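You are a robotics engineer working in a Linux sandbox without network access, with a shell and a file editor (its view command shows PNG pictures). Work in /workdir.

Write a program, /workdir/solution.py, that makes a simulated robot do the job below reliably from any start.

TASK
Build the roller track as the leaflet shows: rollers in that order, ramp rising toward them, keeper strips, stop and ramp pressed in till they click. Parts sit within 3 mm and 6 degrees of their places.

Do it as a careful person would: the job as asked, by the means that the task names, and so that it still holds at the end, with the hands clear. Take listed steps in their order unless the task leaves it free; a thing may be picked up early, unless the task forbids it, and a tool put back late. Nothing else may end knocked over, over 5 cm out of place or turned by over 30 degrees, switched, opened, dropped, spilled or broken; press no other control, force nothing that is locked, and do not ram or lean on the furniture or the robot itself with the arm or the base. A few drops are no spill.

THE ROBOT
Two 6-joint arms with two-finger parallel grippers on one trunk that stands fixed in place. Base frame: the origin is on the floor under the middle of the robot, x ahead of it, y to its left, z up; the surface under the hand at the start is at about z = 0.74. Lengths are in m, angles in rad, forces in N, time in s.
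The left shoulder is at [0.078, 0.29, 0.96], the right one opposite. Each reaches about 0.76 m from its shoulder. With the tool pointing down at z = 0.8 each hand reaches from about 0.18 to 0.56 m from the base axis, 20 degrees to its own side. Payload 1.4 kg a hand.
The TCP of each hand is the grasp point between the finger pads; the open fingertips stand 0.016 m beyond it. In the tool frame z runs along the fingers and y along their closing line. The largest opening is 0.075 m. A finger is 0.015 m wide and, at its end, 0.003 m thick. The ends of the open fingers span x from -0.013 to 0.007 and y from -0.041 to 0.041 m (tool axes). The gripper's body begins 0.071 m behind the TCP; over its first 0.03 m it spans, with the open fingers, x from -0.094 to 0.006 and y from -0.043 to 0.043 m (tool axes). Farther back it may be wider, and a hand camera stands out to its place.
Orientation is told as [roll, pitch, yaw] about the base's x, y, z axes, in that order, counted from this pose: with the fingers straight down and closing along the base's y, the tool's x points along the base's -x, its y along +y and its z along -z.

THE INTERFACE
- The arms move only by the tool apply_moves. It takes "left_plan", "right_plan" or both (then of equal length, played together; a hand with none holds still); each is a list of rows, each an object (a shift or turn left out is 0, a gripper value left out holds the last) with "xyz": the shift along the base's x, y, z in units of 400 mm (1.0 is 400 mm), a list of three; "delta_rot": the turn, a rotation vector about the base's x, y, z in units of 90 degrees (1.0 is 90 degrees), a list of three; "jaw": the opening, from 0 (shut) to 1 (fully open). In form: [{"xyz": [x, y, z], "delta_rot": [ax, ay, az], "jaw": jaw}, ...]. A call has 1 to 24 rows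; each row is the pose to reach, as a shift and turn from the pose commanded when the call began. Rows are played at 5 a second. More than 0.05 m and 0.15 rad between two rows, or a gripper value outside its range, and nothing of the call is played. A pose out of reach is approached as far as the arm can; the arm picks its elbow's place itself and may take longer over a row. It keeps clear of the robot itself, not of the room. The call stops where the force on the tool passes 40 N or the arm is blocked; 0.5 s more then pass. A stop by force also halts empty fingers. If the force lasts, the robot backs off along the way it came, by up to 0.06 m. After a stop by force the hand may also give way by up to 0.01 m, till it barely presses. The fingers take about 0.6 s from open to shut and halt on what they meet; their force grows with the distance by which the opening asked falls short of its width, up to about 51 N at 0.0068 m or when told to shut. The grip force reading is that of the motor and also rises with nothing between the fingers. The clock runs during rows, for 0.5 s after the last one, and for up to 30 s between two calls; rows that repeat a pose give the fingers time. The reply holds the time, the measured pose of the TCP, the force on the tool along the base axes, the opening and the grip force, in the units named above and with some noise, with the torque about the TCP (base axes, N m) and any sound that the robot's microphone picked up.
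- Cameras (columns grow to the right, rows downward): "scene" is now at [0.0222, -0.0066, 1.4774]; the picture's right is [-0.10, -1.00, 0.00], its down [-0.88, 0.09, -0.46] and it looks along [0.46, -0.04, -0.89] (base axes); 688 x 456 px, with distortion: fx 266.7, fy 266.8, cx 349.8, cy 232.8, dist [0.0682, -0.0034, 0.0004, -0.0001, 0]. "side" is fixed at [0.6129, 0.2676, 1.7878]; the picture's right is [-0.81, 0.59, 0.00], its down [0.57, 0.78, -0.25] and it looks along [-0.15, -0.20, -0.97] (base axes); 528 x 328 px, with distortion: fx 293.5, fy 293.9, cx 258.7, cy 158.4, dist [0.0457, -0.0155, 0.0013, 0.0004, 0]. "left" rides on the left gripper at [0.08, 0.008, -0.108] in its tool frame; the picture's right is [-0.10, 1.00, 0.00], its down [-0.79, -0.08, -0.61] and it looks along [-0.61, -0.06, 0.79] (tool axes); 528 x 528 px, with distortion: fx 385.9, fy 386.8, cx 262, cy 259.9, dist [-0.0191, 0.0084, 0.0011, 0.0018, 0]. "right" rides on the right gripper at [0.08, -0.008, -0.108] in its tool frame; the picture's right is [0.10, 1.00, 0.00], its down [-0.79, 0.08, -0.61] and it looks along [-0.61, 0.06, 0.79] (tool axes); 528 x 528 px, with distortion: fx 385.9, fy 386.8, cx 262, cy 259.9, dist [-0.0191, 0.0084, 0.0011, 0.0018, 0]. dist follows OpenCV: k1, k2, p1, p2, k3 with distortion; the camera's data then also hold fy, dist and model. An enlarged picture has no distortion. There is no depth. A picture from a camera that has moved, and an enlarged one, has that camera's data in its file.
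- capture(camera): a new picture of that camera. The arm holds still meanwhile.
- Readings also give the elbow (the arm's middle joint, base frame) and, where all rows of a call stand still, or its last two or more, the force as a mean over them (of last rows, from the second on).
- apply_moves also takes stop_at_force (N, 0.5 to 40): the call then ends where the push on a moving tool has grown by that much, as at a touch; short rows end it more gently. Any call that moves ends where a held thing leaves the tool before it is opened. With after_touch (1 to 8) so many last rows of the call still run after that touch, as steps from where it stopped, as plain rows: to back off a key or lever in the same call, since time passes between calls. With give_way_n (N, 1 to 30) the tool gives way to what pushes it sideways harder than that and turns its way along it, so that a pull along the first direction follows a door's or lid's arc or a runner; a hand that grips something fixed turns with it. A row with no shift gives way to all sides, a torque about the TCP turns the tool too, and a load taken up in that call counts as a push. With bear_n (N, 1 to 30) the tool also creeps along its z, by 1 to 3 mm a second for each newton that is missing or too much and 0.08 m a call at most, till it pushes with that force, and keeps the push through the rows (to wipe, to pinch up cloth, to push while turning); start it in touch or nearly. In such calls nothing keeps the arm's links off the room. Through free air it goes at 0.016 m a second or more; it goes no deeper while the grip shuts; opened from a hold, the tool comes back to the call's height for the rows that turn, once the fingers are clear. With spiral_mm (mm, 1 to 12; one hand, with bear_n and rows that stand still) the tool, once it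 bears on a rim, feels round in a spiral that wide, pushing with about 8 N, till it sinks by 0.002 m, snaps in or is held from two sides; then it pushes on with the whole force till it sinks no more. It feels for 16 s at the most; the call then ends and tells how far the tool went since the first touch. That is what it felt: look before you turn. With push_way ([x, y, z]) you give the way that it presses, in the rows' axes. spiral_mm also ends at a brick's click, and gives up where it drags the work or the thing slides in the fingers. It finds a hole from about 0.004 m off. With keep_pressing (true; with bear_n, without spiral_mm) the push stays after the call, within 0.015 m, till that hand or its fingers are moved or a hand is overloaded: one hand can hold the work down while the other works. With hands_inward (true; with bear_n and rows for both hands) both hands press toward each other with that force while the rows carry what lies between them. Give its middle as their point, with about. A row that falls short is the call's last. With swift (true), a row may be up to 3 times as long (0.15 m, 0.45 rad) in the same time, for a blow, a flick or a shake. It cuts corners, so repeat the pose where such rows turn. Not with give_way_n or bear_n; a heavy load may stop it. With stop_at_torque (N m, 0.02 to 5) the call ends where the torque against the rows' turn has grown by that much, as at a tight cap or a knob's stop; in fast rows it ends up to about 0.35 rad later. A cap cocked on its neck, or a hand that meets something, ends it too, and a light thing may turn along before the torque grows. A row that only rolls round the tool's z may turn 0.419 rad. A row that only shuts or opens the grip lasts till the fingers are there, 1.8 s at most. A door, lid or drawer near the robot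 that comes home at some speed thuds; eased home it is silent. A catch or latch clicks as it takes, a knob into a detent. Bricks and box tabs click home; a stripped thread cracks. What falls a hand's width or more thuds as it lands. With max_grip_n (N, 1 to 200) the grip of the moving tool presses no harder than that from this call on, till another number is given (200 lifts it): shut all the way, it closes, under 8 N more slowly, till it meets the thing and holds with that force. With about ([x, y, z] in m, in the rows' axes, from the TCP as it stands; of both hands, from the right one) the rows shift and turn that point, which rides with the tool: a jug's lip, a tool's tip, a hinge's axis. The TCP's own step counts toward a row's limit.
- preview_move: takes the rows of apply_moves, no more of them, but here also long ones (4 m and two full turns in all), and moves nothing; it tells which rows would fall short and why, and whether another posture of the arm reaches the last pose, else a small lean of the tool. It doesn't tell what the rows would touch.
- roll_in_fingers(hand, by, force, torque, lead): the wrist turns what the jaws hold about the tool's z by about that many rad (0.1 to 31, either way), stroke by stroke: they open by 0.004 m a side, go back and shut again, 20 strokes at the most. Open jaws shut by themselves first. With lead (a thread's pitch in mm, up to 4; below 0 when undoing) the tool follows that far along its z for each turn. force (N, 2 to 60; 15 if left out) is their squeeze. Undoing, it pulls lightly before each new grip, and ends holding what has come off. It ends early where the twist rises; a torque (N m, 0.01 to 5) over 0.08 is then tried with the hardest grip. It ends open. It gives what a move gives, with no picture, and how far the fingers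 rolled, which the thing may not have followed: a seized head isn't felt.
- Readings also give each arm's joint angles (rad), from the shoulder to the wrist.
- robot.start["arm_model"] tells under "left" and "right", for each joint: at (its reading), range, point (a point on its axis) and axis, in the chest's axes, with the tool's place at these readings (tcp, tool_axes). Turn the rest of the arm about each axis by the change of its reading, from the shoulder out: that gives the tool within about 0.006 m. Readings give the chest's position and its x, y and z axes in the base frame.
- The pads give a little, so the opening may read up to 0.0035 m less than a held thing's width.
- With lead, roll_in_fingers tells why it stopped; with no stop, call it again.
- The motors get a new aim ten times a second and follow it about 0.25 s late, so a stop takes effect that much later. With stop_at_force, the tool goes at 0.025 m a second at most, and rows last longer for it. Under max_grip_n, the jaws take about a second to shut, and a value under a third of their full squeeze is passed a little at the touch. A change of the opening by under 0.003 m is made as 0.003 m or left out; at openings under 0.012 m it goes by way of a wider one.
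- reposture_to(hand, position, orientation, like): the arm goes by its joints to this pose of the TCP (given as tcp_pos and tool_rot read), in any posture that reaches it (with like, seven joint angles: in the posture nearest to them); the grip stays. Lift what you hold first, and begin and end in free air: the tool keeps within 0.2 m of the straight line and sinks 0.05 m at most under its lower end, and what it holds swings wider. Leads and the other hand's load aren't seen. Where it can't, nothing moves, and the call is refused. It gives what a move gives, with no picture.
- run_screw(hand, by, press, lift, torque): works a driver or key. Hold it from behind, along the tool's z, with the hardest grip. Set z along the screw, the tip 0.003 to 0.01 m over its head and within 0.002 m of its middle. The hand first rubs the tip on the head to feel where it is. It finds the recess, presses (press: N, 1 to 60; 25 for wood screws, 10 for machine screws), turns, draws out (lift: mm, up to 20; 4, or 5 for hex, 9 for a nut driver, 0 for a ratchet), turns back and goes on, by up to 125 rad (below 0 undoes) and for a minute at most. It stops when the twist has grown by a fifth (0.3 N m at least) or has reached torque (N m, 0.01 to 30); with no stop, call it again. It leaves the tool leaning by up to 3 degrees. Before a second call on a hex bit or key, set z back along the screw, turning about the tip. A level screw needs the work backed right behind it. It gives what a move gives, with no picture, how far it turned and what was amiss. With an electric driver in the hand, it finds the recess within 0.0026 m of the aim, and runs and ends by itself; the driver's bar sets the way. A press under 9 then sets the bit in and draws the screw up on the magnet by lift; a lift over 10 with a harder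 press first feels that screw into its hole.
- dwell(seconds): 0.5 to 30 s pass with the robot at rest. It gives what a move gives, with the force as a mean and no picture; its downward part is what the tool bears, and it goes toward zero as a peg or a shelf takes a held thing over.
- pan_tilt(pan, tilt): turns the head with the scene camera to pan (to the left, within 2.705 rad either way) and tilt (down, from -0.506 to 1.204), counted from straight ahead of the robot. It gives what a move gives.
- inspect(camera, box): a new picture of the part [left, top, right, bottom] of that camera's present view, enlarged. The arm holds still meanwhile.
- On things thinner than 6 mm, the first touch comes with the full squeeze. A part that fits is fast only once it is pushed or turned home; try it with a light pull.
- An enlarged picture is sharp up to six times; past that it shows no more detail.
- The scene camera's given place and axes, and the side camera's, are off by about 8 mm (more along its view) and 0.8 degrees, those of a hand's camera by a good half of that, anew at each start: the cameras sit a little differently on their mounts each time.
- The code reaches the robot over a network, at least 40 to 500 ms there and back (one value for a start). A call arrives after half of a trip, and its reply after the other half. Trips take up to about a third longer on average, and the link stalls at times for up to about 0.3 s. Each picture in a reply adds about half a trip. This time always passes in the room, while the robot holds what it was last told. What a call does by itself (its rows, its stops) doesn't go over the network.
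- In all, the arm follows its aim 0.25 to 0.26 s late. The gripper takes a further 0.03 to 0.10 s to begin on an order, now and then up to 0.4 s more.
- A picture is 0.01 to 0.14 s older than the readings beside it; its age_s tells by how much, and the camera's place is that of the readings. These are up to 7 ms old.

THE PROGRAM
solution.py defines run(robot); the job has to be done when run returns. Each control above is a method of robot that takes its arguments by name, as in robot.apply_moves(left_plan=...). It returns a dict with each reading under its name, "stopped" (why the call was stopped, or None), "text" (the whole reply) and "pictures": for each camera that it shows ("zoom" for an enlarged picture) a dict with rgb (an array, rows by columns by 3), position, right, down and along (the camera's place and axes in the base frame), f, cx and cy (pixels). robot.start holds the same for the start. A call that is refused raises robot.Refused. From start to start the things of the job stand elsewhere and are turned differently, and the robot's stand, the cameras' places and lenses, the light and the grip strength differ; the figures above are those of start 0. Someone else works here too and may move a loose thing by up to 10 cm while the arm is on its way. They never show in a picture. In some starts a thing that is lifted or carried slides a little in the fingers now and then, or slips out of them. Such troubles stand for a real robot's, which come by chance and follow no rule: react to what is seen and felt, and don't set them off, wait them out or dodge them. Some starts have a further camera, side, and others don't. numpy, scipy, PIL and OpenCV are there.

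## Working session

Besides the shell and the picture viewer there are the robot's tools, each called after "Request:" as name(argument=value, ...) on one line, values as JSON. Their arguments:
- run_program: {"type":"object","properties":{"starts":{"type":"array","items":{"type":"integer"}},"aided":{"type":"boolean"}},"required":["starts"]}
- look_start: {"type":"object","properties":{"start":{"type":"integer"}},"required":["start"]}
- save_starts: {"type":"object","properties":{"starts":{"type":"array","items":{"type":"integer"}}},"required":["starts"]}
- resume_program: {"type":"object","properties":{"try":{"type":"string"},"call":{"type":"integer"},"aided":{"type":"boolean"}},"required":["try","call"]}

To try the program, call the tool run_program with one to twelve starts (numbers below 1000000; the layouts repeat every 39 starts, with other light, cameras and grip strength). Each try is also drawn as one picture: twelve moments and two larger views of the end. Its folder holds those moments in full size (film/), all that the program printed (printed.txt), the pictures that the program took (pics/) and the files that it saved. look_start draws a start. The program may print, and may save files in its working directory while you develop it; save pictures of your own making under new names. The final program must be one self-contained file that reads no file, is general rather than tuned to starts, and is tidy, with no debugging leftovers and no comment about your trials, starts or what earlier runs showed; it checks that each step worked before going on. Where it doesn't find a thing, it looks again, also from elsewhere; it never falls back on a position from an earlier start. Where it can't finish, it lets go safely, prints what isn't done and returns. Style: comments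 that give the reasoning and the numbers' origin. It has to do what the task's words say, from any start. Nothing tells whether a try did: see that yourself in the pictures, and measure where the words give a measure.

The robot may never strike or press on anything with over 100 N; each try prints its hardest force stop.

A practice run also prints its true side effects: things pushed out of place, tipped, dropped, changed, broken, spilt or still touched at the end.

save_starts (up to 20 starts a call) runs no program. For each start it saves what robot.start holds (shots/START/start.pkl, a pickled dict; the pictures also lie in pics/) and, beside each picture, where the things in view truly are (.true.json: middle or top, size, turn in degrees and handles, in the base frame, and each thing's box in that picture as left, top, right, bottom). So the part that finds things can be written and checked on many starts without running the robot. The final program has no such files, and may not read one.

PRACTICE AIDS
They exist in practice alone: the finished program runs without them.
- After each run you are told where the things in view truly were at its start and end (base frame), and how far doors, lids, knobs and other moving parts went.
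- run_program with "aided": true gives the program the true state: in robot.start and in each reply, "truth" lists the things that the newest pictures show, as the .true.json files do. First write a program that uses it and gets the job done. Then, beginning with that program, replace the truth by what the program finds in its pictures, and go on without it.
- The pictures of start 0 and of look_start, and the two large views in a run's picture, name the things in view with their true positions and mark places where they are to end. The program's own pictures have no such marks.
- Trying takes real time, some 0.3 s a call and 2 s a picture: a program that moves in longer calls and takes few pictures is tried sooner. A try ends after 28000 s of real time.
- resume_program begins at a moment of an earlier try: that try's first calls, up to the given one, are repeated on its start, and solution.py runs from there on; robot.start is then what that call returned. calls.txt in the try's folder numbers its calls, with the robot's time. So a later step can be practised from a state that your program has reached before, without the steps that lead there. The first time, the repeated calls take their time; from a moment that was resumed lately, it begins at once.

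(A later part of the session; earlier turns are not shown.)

```bash
cd /workdir; cat src/75_sight.py src/90_job.py; cat dev/at.py
```

```text
# ---------------------------------------------------------------- close looks with a hand's camera

PADS = 0.01 * UP  # in the tool's frame: where the pads mostly touch a part
HEAD = 0.035 * UP  # a strip rolls round this point of its head between the fingertips


def other_stances(part, within):
    """The other ways to lie that would cover the same patch of mat, to within that much."""
    kind, T = part.kind, part.T
    level = T[:3, np.argmin(np.abs(T[2, :3]))]
    frame = pose(rot_z(heading(level)), part.middle)
    P = apply(inv(frame) @ T, part.shape.hull)
    found = [T]
    for rest in kind.rests:
        for quarter in range(4):
            R = pose(rot_z(quarter * np.pi / 2)) @ rest
            S = frame @ shift(*(P.min(0) + P.max(0))[:2] / 2, P[:, 2].min()) @ R
            alike = np.abs(np.ptp(apply(R, part.shape.hull), axis=0) - np.ptp(P, axis=0))[:2].max() < within
            if alike and all(apart(S, other @ twin)[1] > 30 * DEG for other in found for twin in kind.twins):
                found.append(S)
    return [] if kind.round else found[1:]


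class Sight:
    """A picture of a hand's camera, and what can be measured in it."""

    def __init__(self, bench, arm):
        self.bench, self.arm, self.pic = bench, arm, arm.look()
        self.tool = arm.T
        other = bench.other(arm)
        self.hands = [own_hand(arm), (make_gripper(other.gap), inv(self.pic.at) @ other.T, 3 * MM)]

    def hiders(self, *without):
        things = self.bench.things + [self.arm.held] * (self.arm.held is not None)
        return self.hands + hiders_in(self.pic, [t for t in things if t not in without])

    def spill(self, part, T):
        """The share of the part's colour round it that it leaves unexplained; that betrays a fit on wrong edges."""
        paint = part.kind.paints[0]
        if paint in ("white", "black"):  # too much else has these
            return 0.0
        own, others = np.zeros((2, *self.pic.rgb.shape[:2]), np.uint8)
        for t in self.bench.things:
            if t is not part and paint in t.kind.paints:
                silhouette(self.pic, t.shape, t.T, others)
        far = cv2.distanceTransform(1 - silhouette(self.pic, part.shape, T, own), cv2.DIST_L2, 3)
        far = far[self.pic.paint(paint) & (cv2.dilate(others, disc(13)) == 0) & (far < 25)]
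        return (far > 3.5).sum() / max(len(far), 1)  # px; blur spreads colour that far

    def fit(self, part, T, spread):
        """The part's pose near T, and how well that explains the picture."""
        pic, hiders, best = self.pic, self.hiders(part), (T, -1.0)
        for xi in search(pic, part.shape, inv(pic.at) @ T, spread, hiders, 4):
            fit = refine(pic, part.shape, inv(pic.at) @ T, spread, xi, hiders)
            # From near by the edges tell more than the colour, which the hand's shadow changes.
            score = fit.share * (0.3 + 0.7 * painted(pic, part.kind, fit.T, hiders)[0]) - 0.002 * fit.strain
            score = score * min(1.0, fit.seen / 150) - self.spill(part, pic.at @ fit.T)
            best = max(best, (pic.at @ fit.T, score), key=lambda f: f[1])
        return best

    def near(self, part, T, shifts, turns):
        """A fit whose leeway is given in mm and degrees; for a strip along it, across it and upward."""
        axes = rot_z(heading(T[:3, 0])) if part.kind is KEEPER else np.eye(3)
        return self.fit(part, T, play(part.kind, T, np.multiply(shifts, MM), np.multiply(turns, DEG), axes))

    def loose(self, part):
        """Sets a lying part's pose right; tells whether it was found."""
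        # Each fit with the lead that it needs over the plainest one.
        fits = [(self.near(part, T, (3, 3, 0.9), (1.5, 1.5, 3)), 0.04 * (T is not part.T))
                for T in [part.T] + other_stances(part, 0.013)]
        if part.kind is KEEPER:  # slid along its length, it matches all but its ends
            fits.append((self.near(part, part.T, (25, 2, 0.9), (1.5, 0.7, 1.5)), 0.04))
        cradled = part.kind.round and any(map(part.lies_at, cradles(self.bench.fixtures)))
        if max(score for (_, score), _ in fits) < (0.45 if cradled else 0.7):  # a cradle shades and hides a roller
            fits.append((self.near(part, part.T, (7, 7, 6), (8, 8, 8)), 0.1))
        if part.kind.round and not cradled:
            others, eye = [t for t in self.bench.things if t is not part], self.bench.eye[:3, 3]
            fits += [(self.near(part, grounded(part.kind, pose(R, part.middle), eye, others)[0], (4, 4, 3), 9), 0.1)
                     for R in TUMBLES if max(score for (_, score), _ in fits) < 0.7]
        (T, score), _ = max(fits, key=lambda f: f[0][1] - f[1])
        if part.kind is KEEPER and abs(T[2, 2]) < 0.5:  # its roll shows poorly, so the plain one is preferred
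            roll = np.arcsin(KEEPER.rests[1][2, 2]) - np.arcsin(T[2, 2])
            flat = T @ pose(rot_x(-roll * np.sign(T[2, 1])), part.kind.middle) @ shift(*-part.kind.middle)
            fits.append((self.near(part, flat, (3, 3, 0.9), (0.3, 0.7, 1.5)), -0.08))
            (T, score), _ = max(fits, key=lambda f: f[0][1] - f[1])
        note(" loose", part.kind.name, np.round([f[0][1] for f in fits[:5]], 2), "%.2f" % score, mmdeg(T @ inv(part.T) @ pose(None, part.middle))[3:], np.round((apply(T, part.kind.middle) - part.middle) * 1e3, 1), "up %.1f" % (np.arcsin(T[2, 2]) / DEG))
        keep("loose", self.pic, self.arm, items=[(part.kind.name, T)])
        found = score > (0.33 if cradled else 0.4)
        if found:
            part.T = upright(T) if part.kind.round else T
        return found

    def sits(self, part, seat):
        """Whether a part lies in its seat, the right way round; it may still stand a little proud."""
        there = Thing(part.kind, self.bench.channel.T @ (shift(*seat[:3, 3]) if part.kind.round else seat))
        fits = [self.near(part, T, (1.2, 1.2, 1), (1, 1, 0.7)) for T in [there.T] + other_stances(there, 0.003)]
        note(" sits", part.kind.name, np.round([f[1] for f in fits], 2), mmdeg(inv(there.T) @ fits[0][0]))
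        keep("sits", self.pic, self.arm, items=[(part.kind.name, fits[0][0])])
        least = 0.35 if part.kind.round else 0.45  # the walls and the hand shade a roller
        return there.lies_at(fits[0][0]) and fits[0][1] > max(least, max(score for _, score in fits) - 0.06)

    def offered(self, part):
        """The same for a part in the other hand. Its distance is better known from the arms than from the picture."""
        axes, giver = self.tool[:3, :3], self.bench.other(self.arm).T
        T, score = self.fit(part, part.T, play(part.kind, part.T, [0.002, 0.002, 0.0005], 1.5 * DEG, axes))
        if score < 0.5:  # the giver's own camera tells poorly how it swings and rolls between the pads
            pivot = apply(giver, PADS)
            spread = np.c_[play(part.kind, part.T, [0.004, 0.004, 0.0015], 1.5 * DEG, axes),
                           play(part.kind, part.T, 0, 4 * DEG, giver[:3, :3], pivot)[:, 4],
                           play(part.kind, part.T, 0, 4 * DEG, part.T[:3, :3], pivot)[:, 3]]
            swung = self.fit(part, part.T, spread)
            if swung[1] > score + 0.1:
                T, score = swung
        note(" offered %.2f" % score, mmdeg(pose(self.tool[:3, :3].T) @ shift(*-part.middle) @ T @ inv(part.T) @ pose(self.tool[:3, :3], part.middle)))
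        keep("offered", self.pic, self.arm, items=[(part.kind.name, T)])
        if score > 0.3:
            part.T = T
        return score > 0.3

    def in_fingers(self, grip, shifts, turns, roll):
        """A fit of the held part whose leeway is given in mm and degrees, in the tool's axes."""
        part, T, pivot = self.arm.held, self.tool @ grip, apply(self.tool, PADS)
        spread = play(part.kind, T, np.multiply(shifts, MM), np.multiply(turns, DEG), self.tool[:3, :3], pivot)
        return self.fit(part, T, np.c_[spread, play(part.kind, T, 0, roll * DEG, T[:3, :3], pivot)[:, 3]])

    def held(self):
        """Measures how the part sits in the fingers. It can slide and swing between the pads; only a strip
        can also roll out of their plane."""
        arm, part = self.arm, self.arm.held
        slid = arm.grip @ inv(arm.meant)
        last = pose(rot_y(log_rot(slid[:3, :3])[1]), slid[:3, 3] * [1, 0, 1]) @ arm.meant
        tight, slipped = ((1.2, 0.15, 1), (0.2, 0.8, 0.2)), ((8, 0.2, 4), (0.3, 10, 0.3))
        # Each guess with its leeway, and the lead that it needs over the plainest one. A small part shows
        # its swing poorly, so the grip that was meant stands unless the picture is clearly against it.
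        guesses, roll, poor = [(arm.meant, tight, 0), (last, tight, 0.05), (last, slipped, 0.13)], 0, 0.45
        if part.kind is KEEPER:
            grips, roll, poor = [last], 4 * (abs(last[1, 1]) < 0.7), 0.65  # it rolls if held by its edges
            if not roll and arm.gap > arm.width - 0.0005:  # flat, the pads would give 1 mm
                grips, roll = [last @ pose(rot_x(a * DEG), HEAD) @ shift(*-HEAD) for a in (-10, 10)], 3
            tight = (1.5, 0.15, 1), (0.2, 2, 0.2)
            guesses = [(grip, *rest) for rest in ((tight, 0), (slipped, 0.04)) for grip in grips]
        fits = [(self.in_fingers(grip, *leeway, roll), lead) for grip, leeway, lead in guesses]
        if max(score for (_, score), _ in fits) < poor:
            fits.append((self.in_fingers(arm.grip, (4, 2, 4), (10, 8, 8), roll), guesses[-1][2] + 0.04))
        (T, score), _ = max(fits, key=lambda f: f[0][1] - f[1])
        T = T if score > 0.33 else None
        note(" held", "%.2f" % score, "gap %.1f" % (arm.gap * 1e3), T is not None and mmdeg(shift(*-PADS) @ inv(self.tool) @ T @ inv(arm.grip) @ shift(*PADS)))
        keep("held", self.pic, self.arm, items=[(part.kind.name, T if T is not None else self.tool @ arm.grip)])
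        if T is not None:
            arm.grip = inv(self.tool) @ T
        part.T = self.tool @ arm.grip
        return T is not None

    def channel(self, seat):
        """Where a seat in the channel lies as this arm sees it, or None; the channel's pose follows."""
        channel = self.bench.channel
        T, shape, hiders = channel.T, self.bench.assembly, self.hiders(channel, *self.bench.seated)
        fits = []
        # Its long edges fit even when it has been pushed along them, so a wider search gets its say too.
        for shifts, yaw, lead in (((2, 2, 1), 0.5, 0.0), ((13, 4, 1), 1.2, 0.06)):
            turns = np.array([0.3, 0.3, yaw]) * DEG
            spread = play(TRACK, T, np.multiply(shifts, MM), turns, T[:3, :3], (T @ seat)[:3, 3])
            fit = fit_shape(self.pic, shape, inv(self.pic.at) @ T, spread, hiders)
            fits.append((self.pic.at @ fit.T, fit.share - 0.002 * fit.strain - lead))
        T, score = max(fits, key=lambda f: f[1])
        note(" channel", "%.2f" % score, mmdeg(inv(channel.T @ shift(*seat[:3, 3])) @ T @ shift(*seat[:3, 3])))
        LOG[-1].setdefault("items", []).append(("channel", T))
        # The notches are all alike, so only a small shift can be told from here.
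        if score < 0.44 or apart(T @ seat, channel.T @ seat)[0] > 0.012:
            return None
        R, p = rot_z(heading(T[:3, 0])), (T @ seat)[:3, 3]
        self.bench.move_channel(pose(R, [*(p - R @ seat[:3, 3])[:2], TABLE]))
        return T @ seat


# ---------------------------------------------------------------- the job

MOST_STAGES, MOST_TROUBLES = 80, 30  # a smooth job takes about 20 stages
SETBACKS = (Trouble, ValueError, IndexError, cv2.error)  # an odd picture may also upset a computation


class Lost(Trouble):
    """A part is nowhere to be seen."""


class Job:
    def __init__(self, robot):
        self.bench = Bench(robot)
        self.handler = Handler(self.bench)
        self.doubted = []  # seats in which a part would not go home
        self.pops = 0  # those that have been seen to
        self.failures = {}  # by part

    def undone(self, places=PLACES):
        sitting = [self.bench.sitting(seat) for _, seat in places]
        return [place for place, part in zip(places, sitting) if not (part and (part.fast or part.kind.round))]

    def prepare(self):
        """The fixtures are the yardstick for the arms, so none may move while they are measured."""
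        for _ in range(3):
            self.bench.survey()
            if self.bench.calibrate() and not self.bench.review():
                return
        raise Trouble("the hands' cameras don't make out the bench")

    def choices(self, places):
        """Shares the parts out among the places; gives the pairs of part and seat in the order to try them."""
        bench, ranked = self.bench, []
        for kind in dict.fromkeys(kind for kind, _ in places):
            # A seated roller may have to move on, to free the only notch that another one can be brought to.
            parts = [p for p in bench.parts if p.kind is kind and (p.seat is None or kind.round)]
            seats = [seat for k, seat in places if k is kind and (kind.round or not bench.sitting(seat))]
            if not parts or not seats:
                continue
            costs = rough_costs(bench, kind, parts, seats)
            costs += 5 * (costs > 0) * np.array([[p.seat is not None] for p in parts])
            for i, j in zip(*linear_sum_assignment(costs)):
                part, seat, cost = parts[i], seats[j], costs[i, j]
                others = [p for p in bench.parts if p is not part and p in bench.things]
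                if bench.sitting(seat) is part:
                    continue
                # Rollers that need a free notch on their way go first. Of the strips, the standing ones
                # are in the way of the others, and so is one that lies on another.
                rank = -cost if kind.round else cost - 30 * part.T[2, 2] - 1000 * (part.middle[2] - TABLE)
                rank += 20 * self.failures.get(part, 0) - 500 * (cost == 0) - 1000 * (part not in bench.things)
                place = apply(bench.channel.T @ seat, kind.middle)
                ranked.append((rank + 200 * any(norm(p.middle - place) < 0.02 for p in others), part, seat))
        if not ranked:
            raise Lost("a part is missing")
        return [choice[1:] for choice in sorted(ranked, key=lambda choice: choice[0])]

    def plan_for(self, choices):
        """A plan that brings one of the parts to its seat, or else one that makes a part easier to take."""
        bench = self.bench
        for part, seat in choices:
            plan = Plan(bench, part, seat)
            if part not in bench.things or plan.first_step()[1]:
                return plan
        for part, seat in choices:
            # What has been tried in vain counts against either way.
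            detour = Detour(bench, part, seat)
            cost = detour.first_step()[0] + 5 * self.failures.get(part, 0)
            if cost > 12:  # dragging takes that much at least
                dragging = Dragging(bench, part, seat)
                if dragging.way and dragging.cost + 3 * len(part.trail) < cost:
                    return dragging
            if cost < NEVER or part.lies_at(bench.channel.T @ seat):
                return detour
        raise Trouble(f"no hand reaches the {choices[0][0].kind.name}")

    def press_home(self, part):
        """One that doesn't snap is pressed harder and at other spots. If it lies low and still stays silent,
        it was home before, given that a snap is unaccounted for or that putting it in anew hasn't helped."""
        link, heights = self.bench.link, []
        for along, limit in zip((0, 0.052, -0.052) if part.kind is KEEPER else (0, 0), (33, 37, 37)):
            part.fast, high = self.handler.press(part, along, limit)
            heights.append(high)
            note("pressed", part.fast, "%.1f" % (high * 1e3), truth(part.kind.name.split()[-1], part.middle))
            if part.fast:
                return
        heard = link.snaps - link.pops > sum(other.fast for other in self.bench.seated)
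        part.fast = np.abs(heights).max() < 0.004 and (heard or any(seat is part.seat for seat in self.doubted))
        if not part.fast:
            self.doubted.append(part.seat)
            part.seat = None
            raise Trouble(f"the {part.kind.name} doesn't click")

    def stage(self, places):
        """One stage of work on these places."""
        bench = self.bench
        for arm in bench.arms:
            # A part is taken anew if its hold has failed twice, and put by if its turn is over.
            if arm.held and (self.failures.get(arm.held, 0) % 3 == 2 or arm.held.kind not in dict(places)):
                self.handler.put_away(arm)
                bench.review()
        for _, seat in self.undone(places):
            if bench.sitting(seat) and not any(arm.held for arm in bench.arms):
                return self.press_home(bench.sitting(seat))
        choices = self.choices(places)
        choices = [(part, seat) for part, seat in choices if part not in bench.things or bench.astray(part)] or choices
        plan = self.plan_for(choices)
        part, seat = plan.part, plan.seat
        part.seat, snaps = None, bench.link.snaps
        try:
            if isinstance(plan, Dragging):
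                return self.handler.drag(plan)
            there = self.handler.move(plan, all(seat is not other for other in self.doubted))
        except Trouble:
            self.failures[part] = self.failures.get(part, 0) + 1
            raise
        if there:
            part.seat, part.fast = seat, bench.link.snaps > snaps and not part.kind.round
            bench.move_channel(bench.channel.T)
            note("SEATED", part.kind.name, "t %.0f" % bench.link.last["time_s"], truth(part.kind.name.split()[-1], part.middle), truth("channel"))

    def work(self):
        troubles, upset = 0, False
        for _ in range(MOST_STAGES):
            try:
                if upset:
                    self.handler.get_clear()
                    self.bench.review()
                    upset = False
                if self.bench.link.pops > self.pops:  # the sound doesn't tell which part came out
                    self.pops = self.bench.link.pops
                    for part in self.bench.seated:
                        part.fast = False
                    self.bench.review()
                places = next((step for step in STEPS if self.undone(step)), None)
                if places is None:
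                    return
                self.handler.trying = None
                self.stage(places)
                if not self.undone(places):  # a look at the whole before the next step
                    self.bench.review()
                    checkpoint(self.bench, "step%d" % [s is places for s in STEPS].index(True))
            except SETBACKS as trouble:
                note("TROUBLE", trouble if isinstance(trouble, Trouble) else traceback.format_exc())
                troubles, upset = troubles + (6 if isinstance(trouble, Lost) else 1), True
                if troubles > MOST_TROUBLES:
                    raise
                print("Setback:", trouble)

    def leave(self):
        """Hands empty and clear of the work."""
        with suppress(Trouble):
            if any(arm.held or arm.T[2, 3] < TABLE + 0.1 for arm in self.bench.arms):
                self.handler.get_clear()
        for arm in self.bench.arms:
            with suppress(Trouble):
                if arm.held:
                    self.handler.put_away(arm)
                self.bench.park(arm)


def run(robot):
    job = Job(robot)
    try:
        job.prepare()
        checkpoint(job.bench, "cal")
        job.work()
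    except SETBACKS as trouble:
        print("Gave up:", trouble)
    finally:
        job.leave()
    undone = job.undone()
    print("Not done: " + ", ".join(kind.name for kind, _ in undone) if undone else "The roller track is built.")
# exec: at(dir,idx) -> bench as it was at that kept picture (offline)
exec(open('/workdir/dev/lib.py').read())
import gzip,functools
NOTES=[]; LOG=[{}]
def note(*a): NOTES.append(' '.join(str(x) for x in a))
def keep(*a,**k): pass
def mmdeg(T): return np.round(log_pose(T)*([1e3]*3+[1/DEG]*3),1)
def describe(k,i):
    g=k if isinstance(k,Grasps) else GRASPS[k.shape]; H=g.held[i]; A=g.at[i]
    return 'w%.0f tip%s dir%s lean%.0f'%(g.width[i]*1e3,np.round(apply(H,[0,0,TIP])*1e3).astype(int),np.round(H[:3,2],2),apart(A,H)[1]/DEG)
class Fake:
    Refused=KeyError
    def __init__(s): s.start=dict(pickle.load(open('/workdir/shots/0/start.pkl','rb')))
FAKE=Fake()
@functools.lru_cache(2)
def logof(d): return pickle.load(open(d+'/log.pkl','rb'))['log'],pickle.load(gzip.open(d+'/cp_cal.pkl','rb'))
def put(a,T,gap):
    R=chain(a.hand,a.angles_for(T))[0]; L=a.link.last=dict(a.link.last)
    L[a.hand+'_tcp_pos']=R[:3,3]; L[a.hand+'_tool_rot']=Rotation.from_matrix(R[:3,:3]@DOWN.T).as_euler('xyz'); L[a.hand+'_finger_gap']=gap; a.aim=R
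def at(d,i):
    L,S=logof(d); l=L[i]; st=l['state']; b=Bench(FAKE); b.__dict__.update(S['rest']); b.inland=inland_of(b.mat)
    b.fixtures=[Thing(KINDS[n],T) for n,T in st['fixtures']]; b.parts=[Thing(KINDS[n],T) for n,T,_ in st['parts']]
    for p,(_,_,s) in zip(b.parts,st['parts']): p.seat=s
    for a,d,s in zip(b.arms,S['arms'],st['arms']):
        a.fault=d['fault']; put(a,s['T'],s['gap']); a.held=None if s['held'] is None else b.parts[s['held']]; a.grip,a.meant,a.width=s['grip'],s['meant'],s['width']
        if a.held: a.held.T=a.T@a.grip
    return b,l
def sight(b,l):
    a=b.arms[HANDS.index(l['hand'])]; p=unkeep(l); a.look=lambda rows=None:p
    return Sight(b,a)
```

```bash
cd /workdir; cat src/45_survey.py; cat src/62_grasps.py | head -140
```

```text
# ---------------------------------------------------------------- the view from above

VIEW_X, VIEW_Y = (0.10, 0.92), (-0.78, 0.78)  # the bench, as far as it matters to the arms
COARSE = 4  # mm to a pixel in the first search for things


def top_view(pictures):
    """Joins pictures from one place into one that looks straight down, 1 mm to a pixel."""
    eye = pictures[0].at[:3, 3]
    axes = np.array([[0.0, -1, 0], [-1, 0, 0], [0, 0, -1]])
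    f, cx, cy = (eye[2] - TABLE) / MM, (VIEW_Y[1] - eye[1]) / MM, (VIEW_X[1] - eye[0]) / MM
    size = (round(np.ptp(VIEW_Y) / MM), round(np.ptp(VIEW_X) / MM))
    total, weights = 0, 1e-9
    for pic in pictures:
        K = np.array([[pic.f[0], 0, pic.c[0]], [0, pic.f[1], pic.c[1]], [0, 0, 1]])
        H = K @ pic.at[:3, :3].T @ axes @ np.linalg.inv([[f, 0, cx], [0, f, cy], [0, 0, 1]])
        x, y = [np.minimum(np.arange(n), np.arange(n)[::-1]).clip(0, 25) / 25 for n in pic.size]
        rgb, weight = pic.rgb, np.outer(y, x).astype(np.float32)
        if pic.dist is not None:  # the whole view only fills in where no enlarged one lies
            rgb, weight = cv2.undistort(rgb, K, pic.dist), weight * 1e-3
        rgb, weight = [cv2.warpPerspective(a, H, size, flags=cv2.WARP_INVERSE_MAP | how)
                       for a, how in ((rgb, cv2.INTER_CUBIC), (weight, cv2.INTER_LINEAR))]
        total, weights = total + rgb * weight[..., None], weights + weight[..., None]
    return Picture({"rgb": (total / weights + 0.5).astype(np.uint8), "f": f, "cx": cx, "cy": cy, "position": eye,
                    "right": axes[0], "down": axes[1], "along": axes[2]})


def disc(width):
    return cv2.getStructuringElement(cv2.MORPH_ELLIPSE, (width, width))


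def bench_area(view):
    """Mask of the open mat, and the outline of what stands at its far side (the two cards)."""
    mat = cv2.morphologyEx(view.paint("mat").astype(np.uint8), cv2.MORPH_OPEN, disc(9))
    outer = max(cv2.findContours(mat, cv2.RETR_EXTERNAL, cv2.CHAIN_APPROX_SIMPLE)[0], key=cv2.contourArea)
    area = cv2.fillConvexPoly(np.zeros_like(mat), cv2.convexHull(outer), 1)
    paper = cv2.morphologyEx(view.paint("white").astype(np.uint8), cv2.MORPH_OPEN, disc(7))
    cards = []
    for c in cv2.findContours(paper, cv2.RETR_EXTERNAL, cv2.CHAIN_APPROX_SIMPLE)[0]:
        _, top, width, _ = cv2.boundingRect(c)
        if top < 10 and width > 100:  # they reach out of the view at the top
            cards.append(cv2.convexHull(c)[:, 0])
            cv2.fillConvexPoly(area, cards[-1], 0)
    return cv2.erode(area, disc(7)), cards


def best_boxes(weight, length, width, count, step):
    """Middles (pixels) and headings of the boxes of that size (mm) with the highest mean weight."""
    small = cv2.resize(weight.astype(np.float32), None, fx=1 / COARSE, fy=1 / COARSE, interpolation=cv2.INTER_AREA)
    r = int(np.hypot(length, width) / 2 / COARSE) + 1
    down, right = np.mgrid[-r:r + 1, -r:r + 1] * COARSE
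    yaws = np.arange(0, np.pi, step)
    scores = []
    for a in yaws:
        along, across = down * np.cos(a) + right * np.sin(a), right * np.cos(a) - down * np.sin(a)
        kernel = np.prod([np.clip((n / 2 - np.abs(d)) / COARSE + 0.5, 0, 1)
                          for n, d in ((length, along), (width, across))], axis=0)
        kernel = (kernel / kernel.sum()).astype(np.float32)
        scores.append(cv2.filter2D(small, -1, kernel, borderType=cv2.BORDER_CONSTANT))
    best, which = np.max(scores, axis=0), np.argmax(scores, axis=0)
    found = []
    for _ in range(count):
        row, col = np.unravel_index(best.argmax(), best.shape)
        if best[row, col] > 0.15:
            found.append(((np.array([col, row]) + 0.5) * COARSE - 0.5, yaws[which[row, col]], best[row, col]))
        cv2.circle(best, (int(col), int(row)), int(0.8 * min(length, 60) / COARSE), 0, -1)
    return found


def cover(view, things, grow):
    mask = np.zeros(view.rgb.shape[:2], np.uint8)
    for t in things:
        silhouette(view, t.shape, t.T, mask)
    return cv2.dilate(mask, disc(2 * grow + 1)) > 0


def at_first(kind):
    """A fixture's shape before the work begins."""
    return FULL_RACK if kind is ROLLER_RACK else kind.shape


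def find_fixture(view, kind, weight):
    """A big flat thing (channel, rack or holder) where the weight is highest, with its fit."""
    length, width, height = np.ptp(kind.shape.hull, axis=0)
    fits = []
    for u, yaw, _ in best_boxes(weight, length / MM, width / MM, 2, 2.5 * DEG if kind is TRACK else 5 * DEG):
        p = view.ground(u, TABLE + height / 3)[0]
        for a in (yaw, yaw + np.pi)[:2 if kind is TRACK else 1]:
            T = pose(rot_z(a), [p[0], p[1], TABLE])
            spread = np.diag([0.008, 0.006, 0, 0, 0, 0.03])
            # The camera's place is off by some 10 mm along its view, and by 0.8 degrees.
            spread[:3, 2] = T[:3, :3].T @ unit(p - view.at[:3, 3]) * 0.012
            spread[3, 3] = spread[4, 4] = 0.8 * DEG
            fit = fit_shape(view, at_first(kind), inv(view.at) @ T, spread)
            merit = fit.share
            if kind is TRACK:  # the yellow label lies at the stop's end
                label = np.round(view.project(apply(fit.T, box(-195, -85, 2, 13, 3, 3) * MM))).astype(np.int32)
                patch = cv2.fillConvexPoly(np.zeros(weight.shape, np.uint8), cv2.convexHull(label), 1) > 0
                merit += 0.3 * view.paint("yellow")[patch].sum() / max(patch.sum(), 1)
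            fits.append((merit, fit))
    fit = max(fits, key=lambda f: f[0], default=(0, None))[1]
    return fit if fit and fit.share > 0.3 else None


def level_camera(view, fits):
    """The camera's height and lean that put all these fitted things flat on the mat."""
    at = view.at
    for _ in range(2):
        H, g = np.diag(np.array([0.012, 0.8 * DEG, 0.8 * DEG]) ** -2), np.zeros(3)
        about = shift(*at[:3, 3])
        for fit in fits:
            T = at @ fit.T
            flat = pose(rot_z(heading(T[:3, 0])), [T[0, 3], T[1, 3], TABLE])
            # Floor of the error: a model that is 0.3 % too big looks 2 mm too near.
            doubt = np.linalg.inv(fit.info + np.eye(6))[2:5, 2:5] + np.diag([0.001, 0.1 * DEG, 0.1 * DEG]) ** 2
            J = adjoint(inv(flat) @ about)[2:5, 2:5]
            H += J.T @ np.linalg.solve(doubt, J)
            g -= J.T @ np.linalg.solve(doubt, log_pose(inv(flat) @ T)[2:5])
        at = about @ motion(np.r_[0, 0, np.linalg.solve(H, g), 0]) @ inv(about) @ at
    return at


def find_fixtures(view, area):
    """Channel, racks and holders; sets the view's camera right on the way."""
    def share(*names):
        return np.any([view.paint(n) for n in names], axis=0) & (area > 0)

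    mat, orange = view.paint("mat"), share("orange")
    weights = {TRACK: share("white") + 0.6 * share("yellow") + 0.3 * share("black") - 0.5 * mat,
               ROLLER_RACK: share("black", "red", "blue") + 0.8 * share("white") + 0.3 * orange - 1.0 * mat,
               STRIP_HOLDER: share("black") + 0.5 * orange - 1.0 * mat}
    found = []
    for kind in (TRACK, ROLLER_RACK, ROLLER_RACK, STRIP_HOLDER, STRIP_HOLDER):
        taken = cover(view, [Thing(k, view.at @ f.T) for k, f in found], 5)
        fit = find_fixture(view, kind, np.where(taken, -1, weights[kind]))
        if fit:
            found.append((kind, fit))
    view.at = level_camera(view, [fit for _, fit in found])
    things = []
    for kind, fit in found:
        T = view.at @ fit.T
        p = view.ground(view.project(fit.T[:3, 3]), TABLE)[0]
        T = inv(view.at) @ pose(rot_z(heading(T[:3, 0])), p)
        fit = fit_shape(view, at_first(kind), T, np.diag([0.0015, 0.0015, 0, 0, 0, 0.005]))
        things.append(Thing(kind, view.at @ fit.T, fit.share))
    return things


def find_channel_again(view, area, shape, was, fixed):
    """The pose of the channel, whose shape includes its parts: where it was, else anywhere. Or None."""
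    weight = ((area > 0) & ~cover(view, fixed, 2)) * (1.0 - 1.5 * view.paint("mat"))
    guesses = [was]
    for u, yaw, _ in best_boxes(weight, 480, 68, 3, 2.5 * DEG):
        # Both ends look alike once the label is covered; a push doesn't turn it half round.
        yaw += np.pi * (np.cos(yaw - heading(was[:3, 0])) < 0)
        guesses.append(pose(rot_z(yaw), view.ground(u, TABLE + 0.012)[0] - 0.012 * UP))
    fits = [fit_shape(view, shape, inv(view.at) @ T, np.diag([0.008, 0.006, 0, 0, 0, 0.03])) for T in guesses]
    fit = max(fits, key=lambda f: f.share)
    note(" channel again", np.round([f.share for f in fits], 2), mmdeg(inv(was) @ view.at @ fit.T))
    return view.at @ fit.T if fit.share > 0.35 else None


def judge(pic, kind, fit, hiders, mask=None):
    """How well a fit explains the picture, from 0 to 1: by its edges, by its colour, and by
    how little of the mask (the colour that is still unexplained) lies right round it."""
    colour = painted(pic, kind, fit.T, hiders)[0]
    if kind.round:  # of two outlines that fit, the longer one explains more
        return fit.share ** 1.5 * colour ** 0.5 * sleek(pic, kind, fit.T, hiders) * min(fit.seen / 160, 1.2) ** 0.3
    score = fit.share * colour ** 2 - 0.002 * fit.strain
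    if mask is not None:
        u = pic.project(apply(fit.T, kind.shape.hull))
        ring = np.zeros(mask.shape, np.uint8)
        for width, value in ((9, 1), (4, 0)):
            cv2.polylines(ring, [cv2.convexHull(np.round(u).astype(np.int32))], True, value, width)
        inside = silhouette(pic, kind.shape, pic.at @ fit.T, np.zeros_like(ring))
        score *= 1 - mask[ring > inside].mean() if (ring > inside).any() else 0
    return score


def stances(view, kind, u, yaw, mask, keep):
    """The ways to lie, round the pixel u, whose silhouettes best match the mask."""
    r = int(np.ptp(kind.shape.hull, axis=0).max() / MM * 0.75) + 12
    origin = np.round(u).astype(int) - r
    patch = cv2.getRectSubPix(mask.astype(np.float32), (2 * r + 1, 2 * r + 1), tuple((origin + r).astype(float)))
    patch = cv2.resize(patch, None, fx=0.5, fy=0.5, interpolation=cv2.INTER_AREA)
    yaws = yaw + np.array([0, np.pi]) if kind is KEEPER else np.arange(0, 360, 10) * DEG
    ranked = []
    for rest in kind.rests:
        high = apply(rest, kind.middle)[2]
        for a in yaws:
            T = pose(rot_z(a), view.ground(u, TABLE + high)[0] - high * UP) @ rest
            outline_px = (view.pixels(apply(T, kind.shape.hull)) - origin) / 2 - 5
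            shape = np.zeros(np.array(patch.shape) - 10, np.uint8)
            cv2.fillConvexPoly(shape, cv2.convexHull(np.round(outline_px * 8).astype(np.int32)), 1, shift=3)
            rim = cv2.dilate(shape, disc(5)) - shape
            match = cv2.matchTemplate(patch, (shape - 0.5 * rim).astype(np.float32), cv2.TM_CCORR)
            _, top, _, (col, row) = cv2.minMaxLoc(match)
            # Pixels of the colour that are explained count for, those claimed without it against.
            ranked.append((2 * top - shape.sum(), moved(T, np.array([5 - row, 5 - col, 0]) * 2 * MM)))
    ranked.sort(key=lambda s: -s[0])
    best = []
    for _, T in ranked:
        if len(best) < keep and all(apart(T, other)[1] > 25 * DEG for other in best):
            best.append(T)
    return best


def find_cradled(view, kind, known):
    """The best match for a roller in the free seats of racks and channel, or None."""
    found = []
    hiders = hiders_in(view, known, -1 * MM)
    for seat in cradles(known):
        T = inv(view.at) @ seat
        free = all(norm(t.middle - seat[:3, 3]) > 0.02 for t in known if t.kind.round)
        if free and painted(view, kind, T, hiders)[0] > 0.6:
            fit = fit_shape(view, kind.shape, T, play(kind, seat, [0.0015, 0.0015, 0], 0.01), hiders)
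            found.append(Thing(kind, seat, judge(view, kind, fit, hiders)))
    return max((t for t in found if t.score > 0.35), key=lambda t: t.score, default=None)


def find_fallen(view, kind, mask, known):
    """The best match for a roller that lies anyhow, or None. In the channel only its edges betray a white one."""
    places = [(view.ground(u, TABLE + 0.025)[0], (5, 5, 0), rot_z(0))
              for u, _, _ in best_boxes(mask, 38, 38, 2, 30 * DEG)]
    for channel in [t for t in known if t.kind is TRACK and "white" in kind.paints]:
        places += [(apply(channel.T, [x, 0, 0.028]), (13, 4, 0), channel.T[:3, :3])
                   for x in np.arange(-0.2, 0.21, 0.04)]
    best = Thing(kind, None, 0.3)
    for middle, leeway, axes in places:
        near = [t for t in known if t.shape.gap(apply(inv(t.T), middle[None]))[0] < 0.06]
        if best.score > 0.75 or any(t.kind.round and norm(t.middle - middle) < 0.015 for t in near):
            continue
        hiders = hiders_in(view, near, -1 * MM)
        fits = [fit_shape(view, kind.shape, inv(view.at) @ T,
                          play(kind, T, np.multiply(leeway, MM), 8 * DEG, axes), hiders, 2)
                for T in [pose(axes @ R, middle) for R in TUMBLES]]
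        for fit in sorted(fits, key=lambda fit: -judge(view, kind, fit, hiders))[:4]:
            T = grounded(kind, upright(view.at @ fit.T), view.at[:3, 3], near)[0]
            fit = fit_shape(view, kind.shape, inv(view.at) @ T, play(kind, T, [0.001, 0.001, 0], 2 * DEG), hiders, 2)
            score = judge(view, kind, fit, hiders) - 2 * (T[2, 3] - TABLE - 0.025)  # most fall all the way
            if score > best.score and all(norm(t.middle - T[:3, 3]) > 0.03 for t in near if t.kind.round):
                best = Thing(kind, T, score)
    return None if best.T is None else best


def find_part(view, kind, mask, known):
    """The best match for a part among the pixels of the mask, or None."""
    length, width = {KEEPER: (200, 30), CARTON_STOP: (55, 45)}.get(kind, (38, 38))
    eye, best = view.at[:3, 3], Thing(kind, None, 0.2)
    for k, (u, yaw, weight) in enumerate(best_boxes(mask, length, width, 3, 3 * DEG if kind is KEEPER else 30 * DEG)):
        if k and (best.score > 0.5 or weight < 0.4):
            break
        near = [t for t in known if t.shape.gap(apply(inv(t.T), view.ground(u, TABLE + 0.02)))[0] < length * MM]
        hiders, ways = hiders_in(view, near, -1 * MM), stances(view, kind, u, yaw, mask, 8)
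        # Next to other things it may lie on them, tipped; and a fallen strip may be propped up at one end.
        tips = [(0.1, 0)] + [(1.0, 0)] * bool(near)
        props = [t for t in near if t.kind is not STRIP_HOLDER]
        if kind is KEEPER and overlap(apply(ways[0], kind.skin[::2]), props) > 0:
            tips += [(1.3, pitch) for pitch in (-17, -12, -7, 7, 12, 17)]
        for way, (loose, pitch) in product(ways, tips):
            axes, middle = rot_z(heading(way[:3, 0])), apply(way, kind.middle)
            T = pose(rot(axes[:, 1] * pitch * DEG), middle) @ shift(*-middle) @ way
            T = grounded(kind, T, eye, near)[0] if pitch else T
            turns = np.array([6, 1.5, 0] if kind is KEEPER else [7, 7, 0]) * loose + [0, 0, 3]
            spread = play(kind, T, [0.004, 0.004, 0], turns * DEG, axes)
            fit = fit_shape(view, kind.shape, inv(view.at) @ T, spread, hiders, keep=2)
            lain, flaw = grounded(kind, view.at @ fit.T, eye, near)
            fit = fit_shape(view, kind.shape, inv(view.at) @ lain, spread * [0.4, 0.4, 0, 0.2, 0.2, 0.2], hiders, 2)
            # In doubt, the plain way to lie is the likelier one.
            score = judge(view, kind, fit, hiders, mask) - 0.03 * loose - 0.1 * (lain[2, 2] < -0.5) - 5 * flaw
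            if score > best.score:
                best = Thing(kind, view.at @ fit.T, score)
    return None if best.T is None else best


def find_as_before(view, part, known, mask=None):
    """How well a part matches the picture where it is thought to be."""
    hiders = hiders_in(view, [t for t in known if t is not part], -1 * MM)
    spread = play(part.kind, part.T, [0.0015, 0.0015, 0], 0.7 * DEG)
    return judge(view, part.kind, fit_shape(view, part.shape, inv(view.at) @ part.T, spread, hiders), hiders, mask)


def unexplained(view, area, kind, things, anywhere):
    """Mask of the kind's colour, without what the known things account for. The channel has a yellow
    label, and shadows and grooves are dark; so stop and ramp are looked for on other things only at need."""
    alike = [t for t in things if kind.paints[0] in t.kind.paints]
    if not anywhere and kind in (CARTON_STOP, ENTRY_RAMP):
        alike = [t for t in things if kind is ENTRY_RAMP or t.kind is TRACK]
    mask = view.paint(kind.paints[0]) & ~cover(view, alike, 1)
    if kind is KEEPER:  # one may reach a little beyond the free mat
        area = cv2.dilate(area, np.ones((21, 1)), iterations=3)
    mask = (mask & (area > 0)).astype(np.uint8)
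    if anywhere:
        mask = cv2.morphologyEx(mask, cv2.MORPH_OPEN, disc(7 if kind is CARTON_STOP else 13))
    if kind is CARTON_STOP:  # its pad belongs to it; the folding rule is yellow too, but far longer
        mask = cv2.morphologyEx(mask, cv2.MORPH_CLOSE, disc(23))
        for blob in cv2.findContours(mask, cv2.RETR_EXTERNAL, cv2.CHAIN_APPROX_SIMPLE)[0]:
            if max(cv2.minAreaRect(blob)[1]) > 125 and not anywhere:
                cv2.drawContours(mask, [blob], 0, 0, cv2.FILLED)
    return mask > 0


def find_parts(view, area, kinds, known, before=()):
    """Looks for one part of each of the kinds listed, outside of the known things. A part of `before`
    that still lies as it did keeps its pose, which may stem from a closer look."""
    found = []
    for kind in kinds:
        things = known + found
        mask = unexplained(view, area, kind, things, False)
        part = find_cradled(view, kind, things) if kind.round else find_part(view, kind, mask, things)
        if kind.round and (part is None or part.score < 0.62):
            other = find_fallen(view, kind, mask, things)
            part = other if other and other.score > (part.score + 0.05 if part else 0) else part
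        # Stop and ramp can have fallen on the channel only once their turn has come.
        due = any(t.kind is KEEPER and t.seat is not None for t in known)
        if due and kind in (CARTON_STOP, ENTRY_RAMP) and (part is None or part.score < 0.4):
            upon = cover(view, [t for t in things if t.kind is TRACK], 50).astype(np.uint8)
            other = find_part(view, kind, unexplained(view, area & upon, kind, things, True), things)
            part = other if other and other.score > (part.score if part else 0.25) else part
        for old in before:
            if old.kind is kind and old not in found and (part is None or norm(old.middle - part.middle) < 0.04):
                old.score = find_as_before(view, old, things, mask)
                if old.score > (part.score - 0.06 if part else 0.35):
                    part = old
            if old.kind is kind and part and norm(old.middle - part.middle) < 0.1:
                part.trail = old.trail or part.trail
        if part:
            found.append(part)
    return found


# ---------------------------------------------------------------- ways to hold a part

X, Y = np.eye(3)[:2]
LOOSE = 20.0  # the added cost of a hold in which a part tends to twist; it only serves to shift that part


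def tool_on(point, closing, approach, tilt=0, depth=0):
    """A tool pose whose fingers lie over a point and end `depth` beyond it (mm), tilted about the closing line."""
    approach = rot(closing * tilt * DEG) @ approach
    return pose(np.c_[np.cross(closing, approach), closing, approach], (point + depth * approach) * MM - TIP * approach)


def grasp(held, width, cost, at=None, span=None):
    """held: the tool's pose in the part's frame, with the part flat to the pads and `width` mm wide.
    A grasp from askew begins `at` another pose, where the part spans more. cost: how poor a hold it is."""
    return held, width * MM, cost, held if at is None else at, (span or width) * MM


def fits_hand(kind, held, width):
    """Whether the part keeps off the palm, and touches the fingers only where they are to take it."""
    P = apply(inv(held), kind.skin[::4])
    beside = np.c_[P[:, 0], np.abs(P[:, 1]) - width / 2, P[:, 2]]
    return PALM.gap(P[::2]).min() > 0.006 and ONE_FINGER.gap(beside[beside[:, 1] > MM]).min(initial=1.0) > 0


class Grasps:
    """A table of grasps, each also with the hand turned half round, and on each of the part's twins."""

    def __init__(self, kind, rows):
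        table = [(twin @ held @ flip, width, cost, twin @ at @ flip, span)
                 for held, width, cost, at, span in rows for flip in EITHER_WAY
                 if fits_hand(kind, held @ flip, width) for twin in kind.twins]
        keys = np.round([np.r_[row[3][:3].ravel(), row[1]] for row in table], 5) + 0.0
        table = [table[i] for i in np.unique(keys, axis=0, return_index=True)[1]]
        self.held, self.width, self.cost, self.at, self.span = [np.array(column) for column in zip(*table)]
        self.square = np.abs(self.at - self.held).max((1, 2)) < 0.03
        if kind is CARTON_STOP:  # the camera can't tell how it has swung if it sees it from straight above or below
            self.cost += 3 * (np.abs(unit((self.held @ MOUNTS["left"])[:, :3, 3] - kind.middle)[:, 2]) > 0.93)


def roller_grasps():
    """By its end faces, above the hubs. That centres it in the one direction in which it fits tightly."""
    for above, cost in ((9.5, 0), (11.5, 0.6)):
        yield grasp(tool_on(above * UP, Y, -UP), 40, cost)


def fallen_roller_grasps():
    """Across the drum. One that stands on end is taken aslant, so that the hand can lay it flat."""
    for tilt in range(-60, 61, 20):
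        for along in (0, 10, -10):
            yield grasp(tool_on(along * Y, X, -UP, tilt, 3), 36.2, abs(along) / 10)


def standing_strip_grasps():
    """Across the head, at the places that come to lie between two rollers."""
    for x in (0, 52, -52):
        for tilt in range(-30, 31, 10):
            for depth, lean in ((8.5, 0), (6, 0), (6, 10), (6, 20)):
                point, R = np.array([x, 0, 38 - depth]), rot_x(lean * DEG)
                cost = (tilt / 30) ** 2 + abs(x) / 100 + (8.5 - depth) / 3 + lean / 4
                yield grasp(tool_on(point, Y, -UP, tilt), 13.2, cost,
                            tool_on(point, R @ Y, R @ -UP, tilt), 13.2 + lean / 8)


def lying_strip_grasps():
    """From the head's top to the web's edge, or to the step under the head.

    Many strips lie beyond the reach of an upright hand. Fingertips that end at different heights
    lean the hand; and a tilted hand that comes from askew turns the strip toward the robot.
    """
    ways = [(0, web, head, (web + 2) / 2 * (web > -2) + (head + 1) / 4 * (head > -1))
            for web, head in ((-3, -3), (-1.5, -1.5), (-1.2, -5), (0.3, -5), (-1.2, 1.5), (0.3, 0.3))]
    ways += [(30, 3, 3 - 8 * np.tan(lean * DEG), 4 + lean / 10 + LOOSE * (lean > 25)) for lean in (15, 25, 33, 40)]
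    for x in range(-80, 81, 20):
        for tilt in (0, -15, 15, -30, 30, 45, -45):
            for z, low, top, cost in ways:
                # A tilted fingertip ends in a corner, 6 mm from its middle.
                tip = np.array([x, (low + top) / 2 + 6 * np.sin(abs(tilt) * DEG), (38 + z) / 2])
                closing = unit([0, top - low, 38 - z])
                axes = np.array([closing, np.cross(closing, -X)])
                for askew in (0, 15, 28)[:3 if abs(tilt) >= 30 and top > 0 and z == 0 else 1]:
                    R = rot_y(-askew * np.sign(tilt) * DEG)
                    more = (tilt / 30) ** 2 + (x / 70) ** 2 + askew / 3 + LOOSE * (askew > 0)
                    yield grasp(tool_on(tip, *axes, tilt), 38 - z, cost + more, tool_on(tip, *axes @ R.T, tilt),
                                (38 - z) / np.cos(askew * DEG) + 24 * np.tan(askew * DEG))


def stop_grasps():
    for tilt in range(0, 181, 15):
        for z in (50, 60):
            yield grasp(tool_on(z * UP, Y, -UP, tilt, 7), 50, 0.3 + (z - 50) / 30)
        if tilt >= 90:
            yield grasp(tool_on(12 * UP, Y, -UP, tilt, 7), 43.2, 0.8)
    for tilt in range(0, 91, 15):
        yield grasp(tool_on(56 * UP, X, -UP, tilt, 7), 20.8, 0)


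def ramp_grasps():
    for tilt in range(-180, 180, 15):
        for point, cost in (((0, 0, 18), 0), ((-3, 0, 29), 0.4), ((0, 0, 10), 0.4)):
            yield grasp(tool_on(np.array(point), Y, -UP, tilt, 6), 43.2, cost)
        for z, cost in ((18, 0), (26, 0.4)):
            yield grasp(tool_on(z * UP, X, -UP, tilt, 5), 29.2, cost)
    # By as much as stands out of its pocket, in case it has to come out again.
    yield grasp(tool_on(30 * UP, X, -UP, 0, 5), 29.2, 3)
    yield grasp(tool_on(np.array([-6, 0, 36]), Y, -UP, 0, 4), 43.2, 4)


GRASPS = {kind.shape: Grasps(kind, rows) for kind, rows in (
    (ROLLERS["white"], roller_grasps()), (KEEPER, [*standing_strip_grasps(), *lying_strip_grasps()]),
    (CARTON_STOP, stop_grasps()), (ENTRY_RAMP, ramp_grasps()))}
ACROSS_DRUM = Grasps(ROLLERS["white"], fallen_roller_grasps())


class Fitting:
    """How a part goes into its seat, by heights over that seat (mm). rim: where it can first catch;
    drop: where it is let go; deep: from here on it finds its way alone; top: where it is pressed."""

    def __init__(self, rim, drop, deep, top=0.0):
        self.rim, self.drop, self.deep, self.top = np.array([rim, drop, deep, top]) * MM


def slanted(seat, back, beside, high, lean=2, slant=5, skew=0):
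    """Where a strip is on its way in, in the channel's frame: that far off its seat, and turned that much from it
    (mm, degrees). It leans out a little, so that it meets the wall with its lower edge."""
    along, out = np.sign(seat[:2, 3])
    R = rot_z(along * out * skew * DEG) @ rot_y(-along * slant * DEG) @ rot_x(-out * lean * DEG)
    return pose(R, seat[:3, 3] + np.array([along * back, out * (beside + 100 * skew * DEG), high]) * MM)


# The lower end passes the wall's top 4 mm outside of it, and lies against it before it meets the lip.
WAY_IN = (10, 8.5, 51, 0), (10, -2.5, 20, 2), (10, -2.5, 11, 2)
FITS = {ROLLER: Fitting(14, 0, 2.5), STRIP: Fitting(29, 5, 9, 39),
        STOP: Fitting(29, 4, 12, 71), RAMP: Fitting(29, 10, 14, 40.5)}
```

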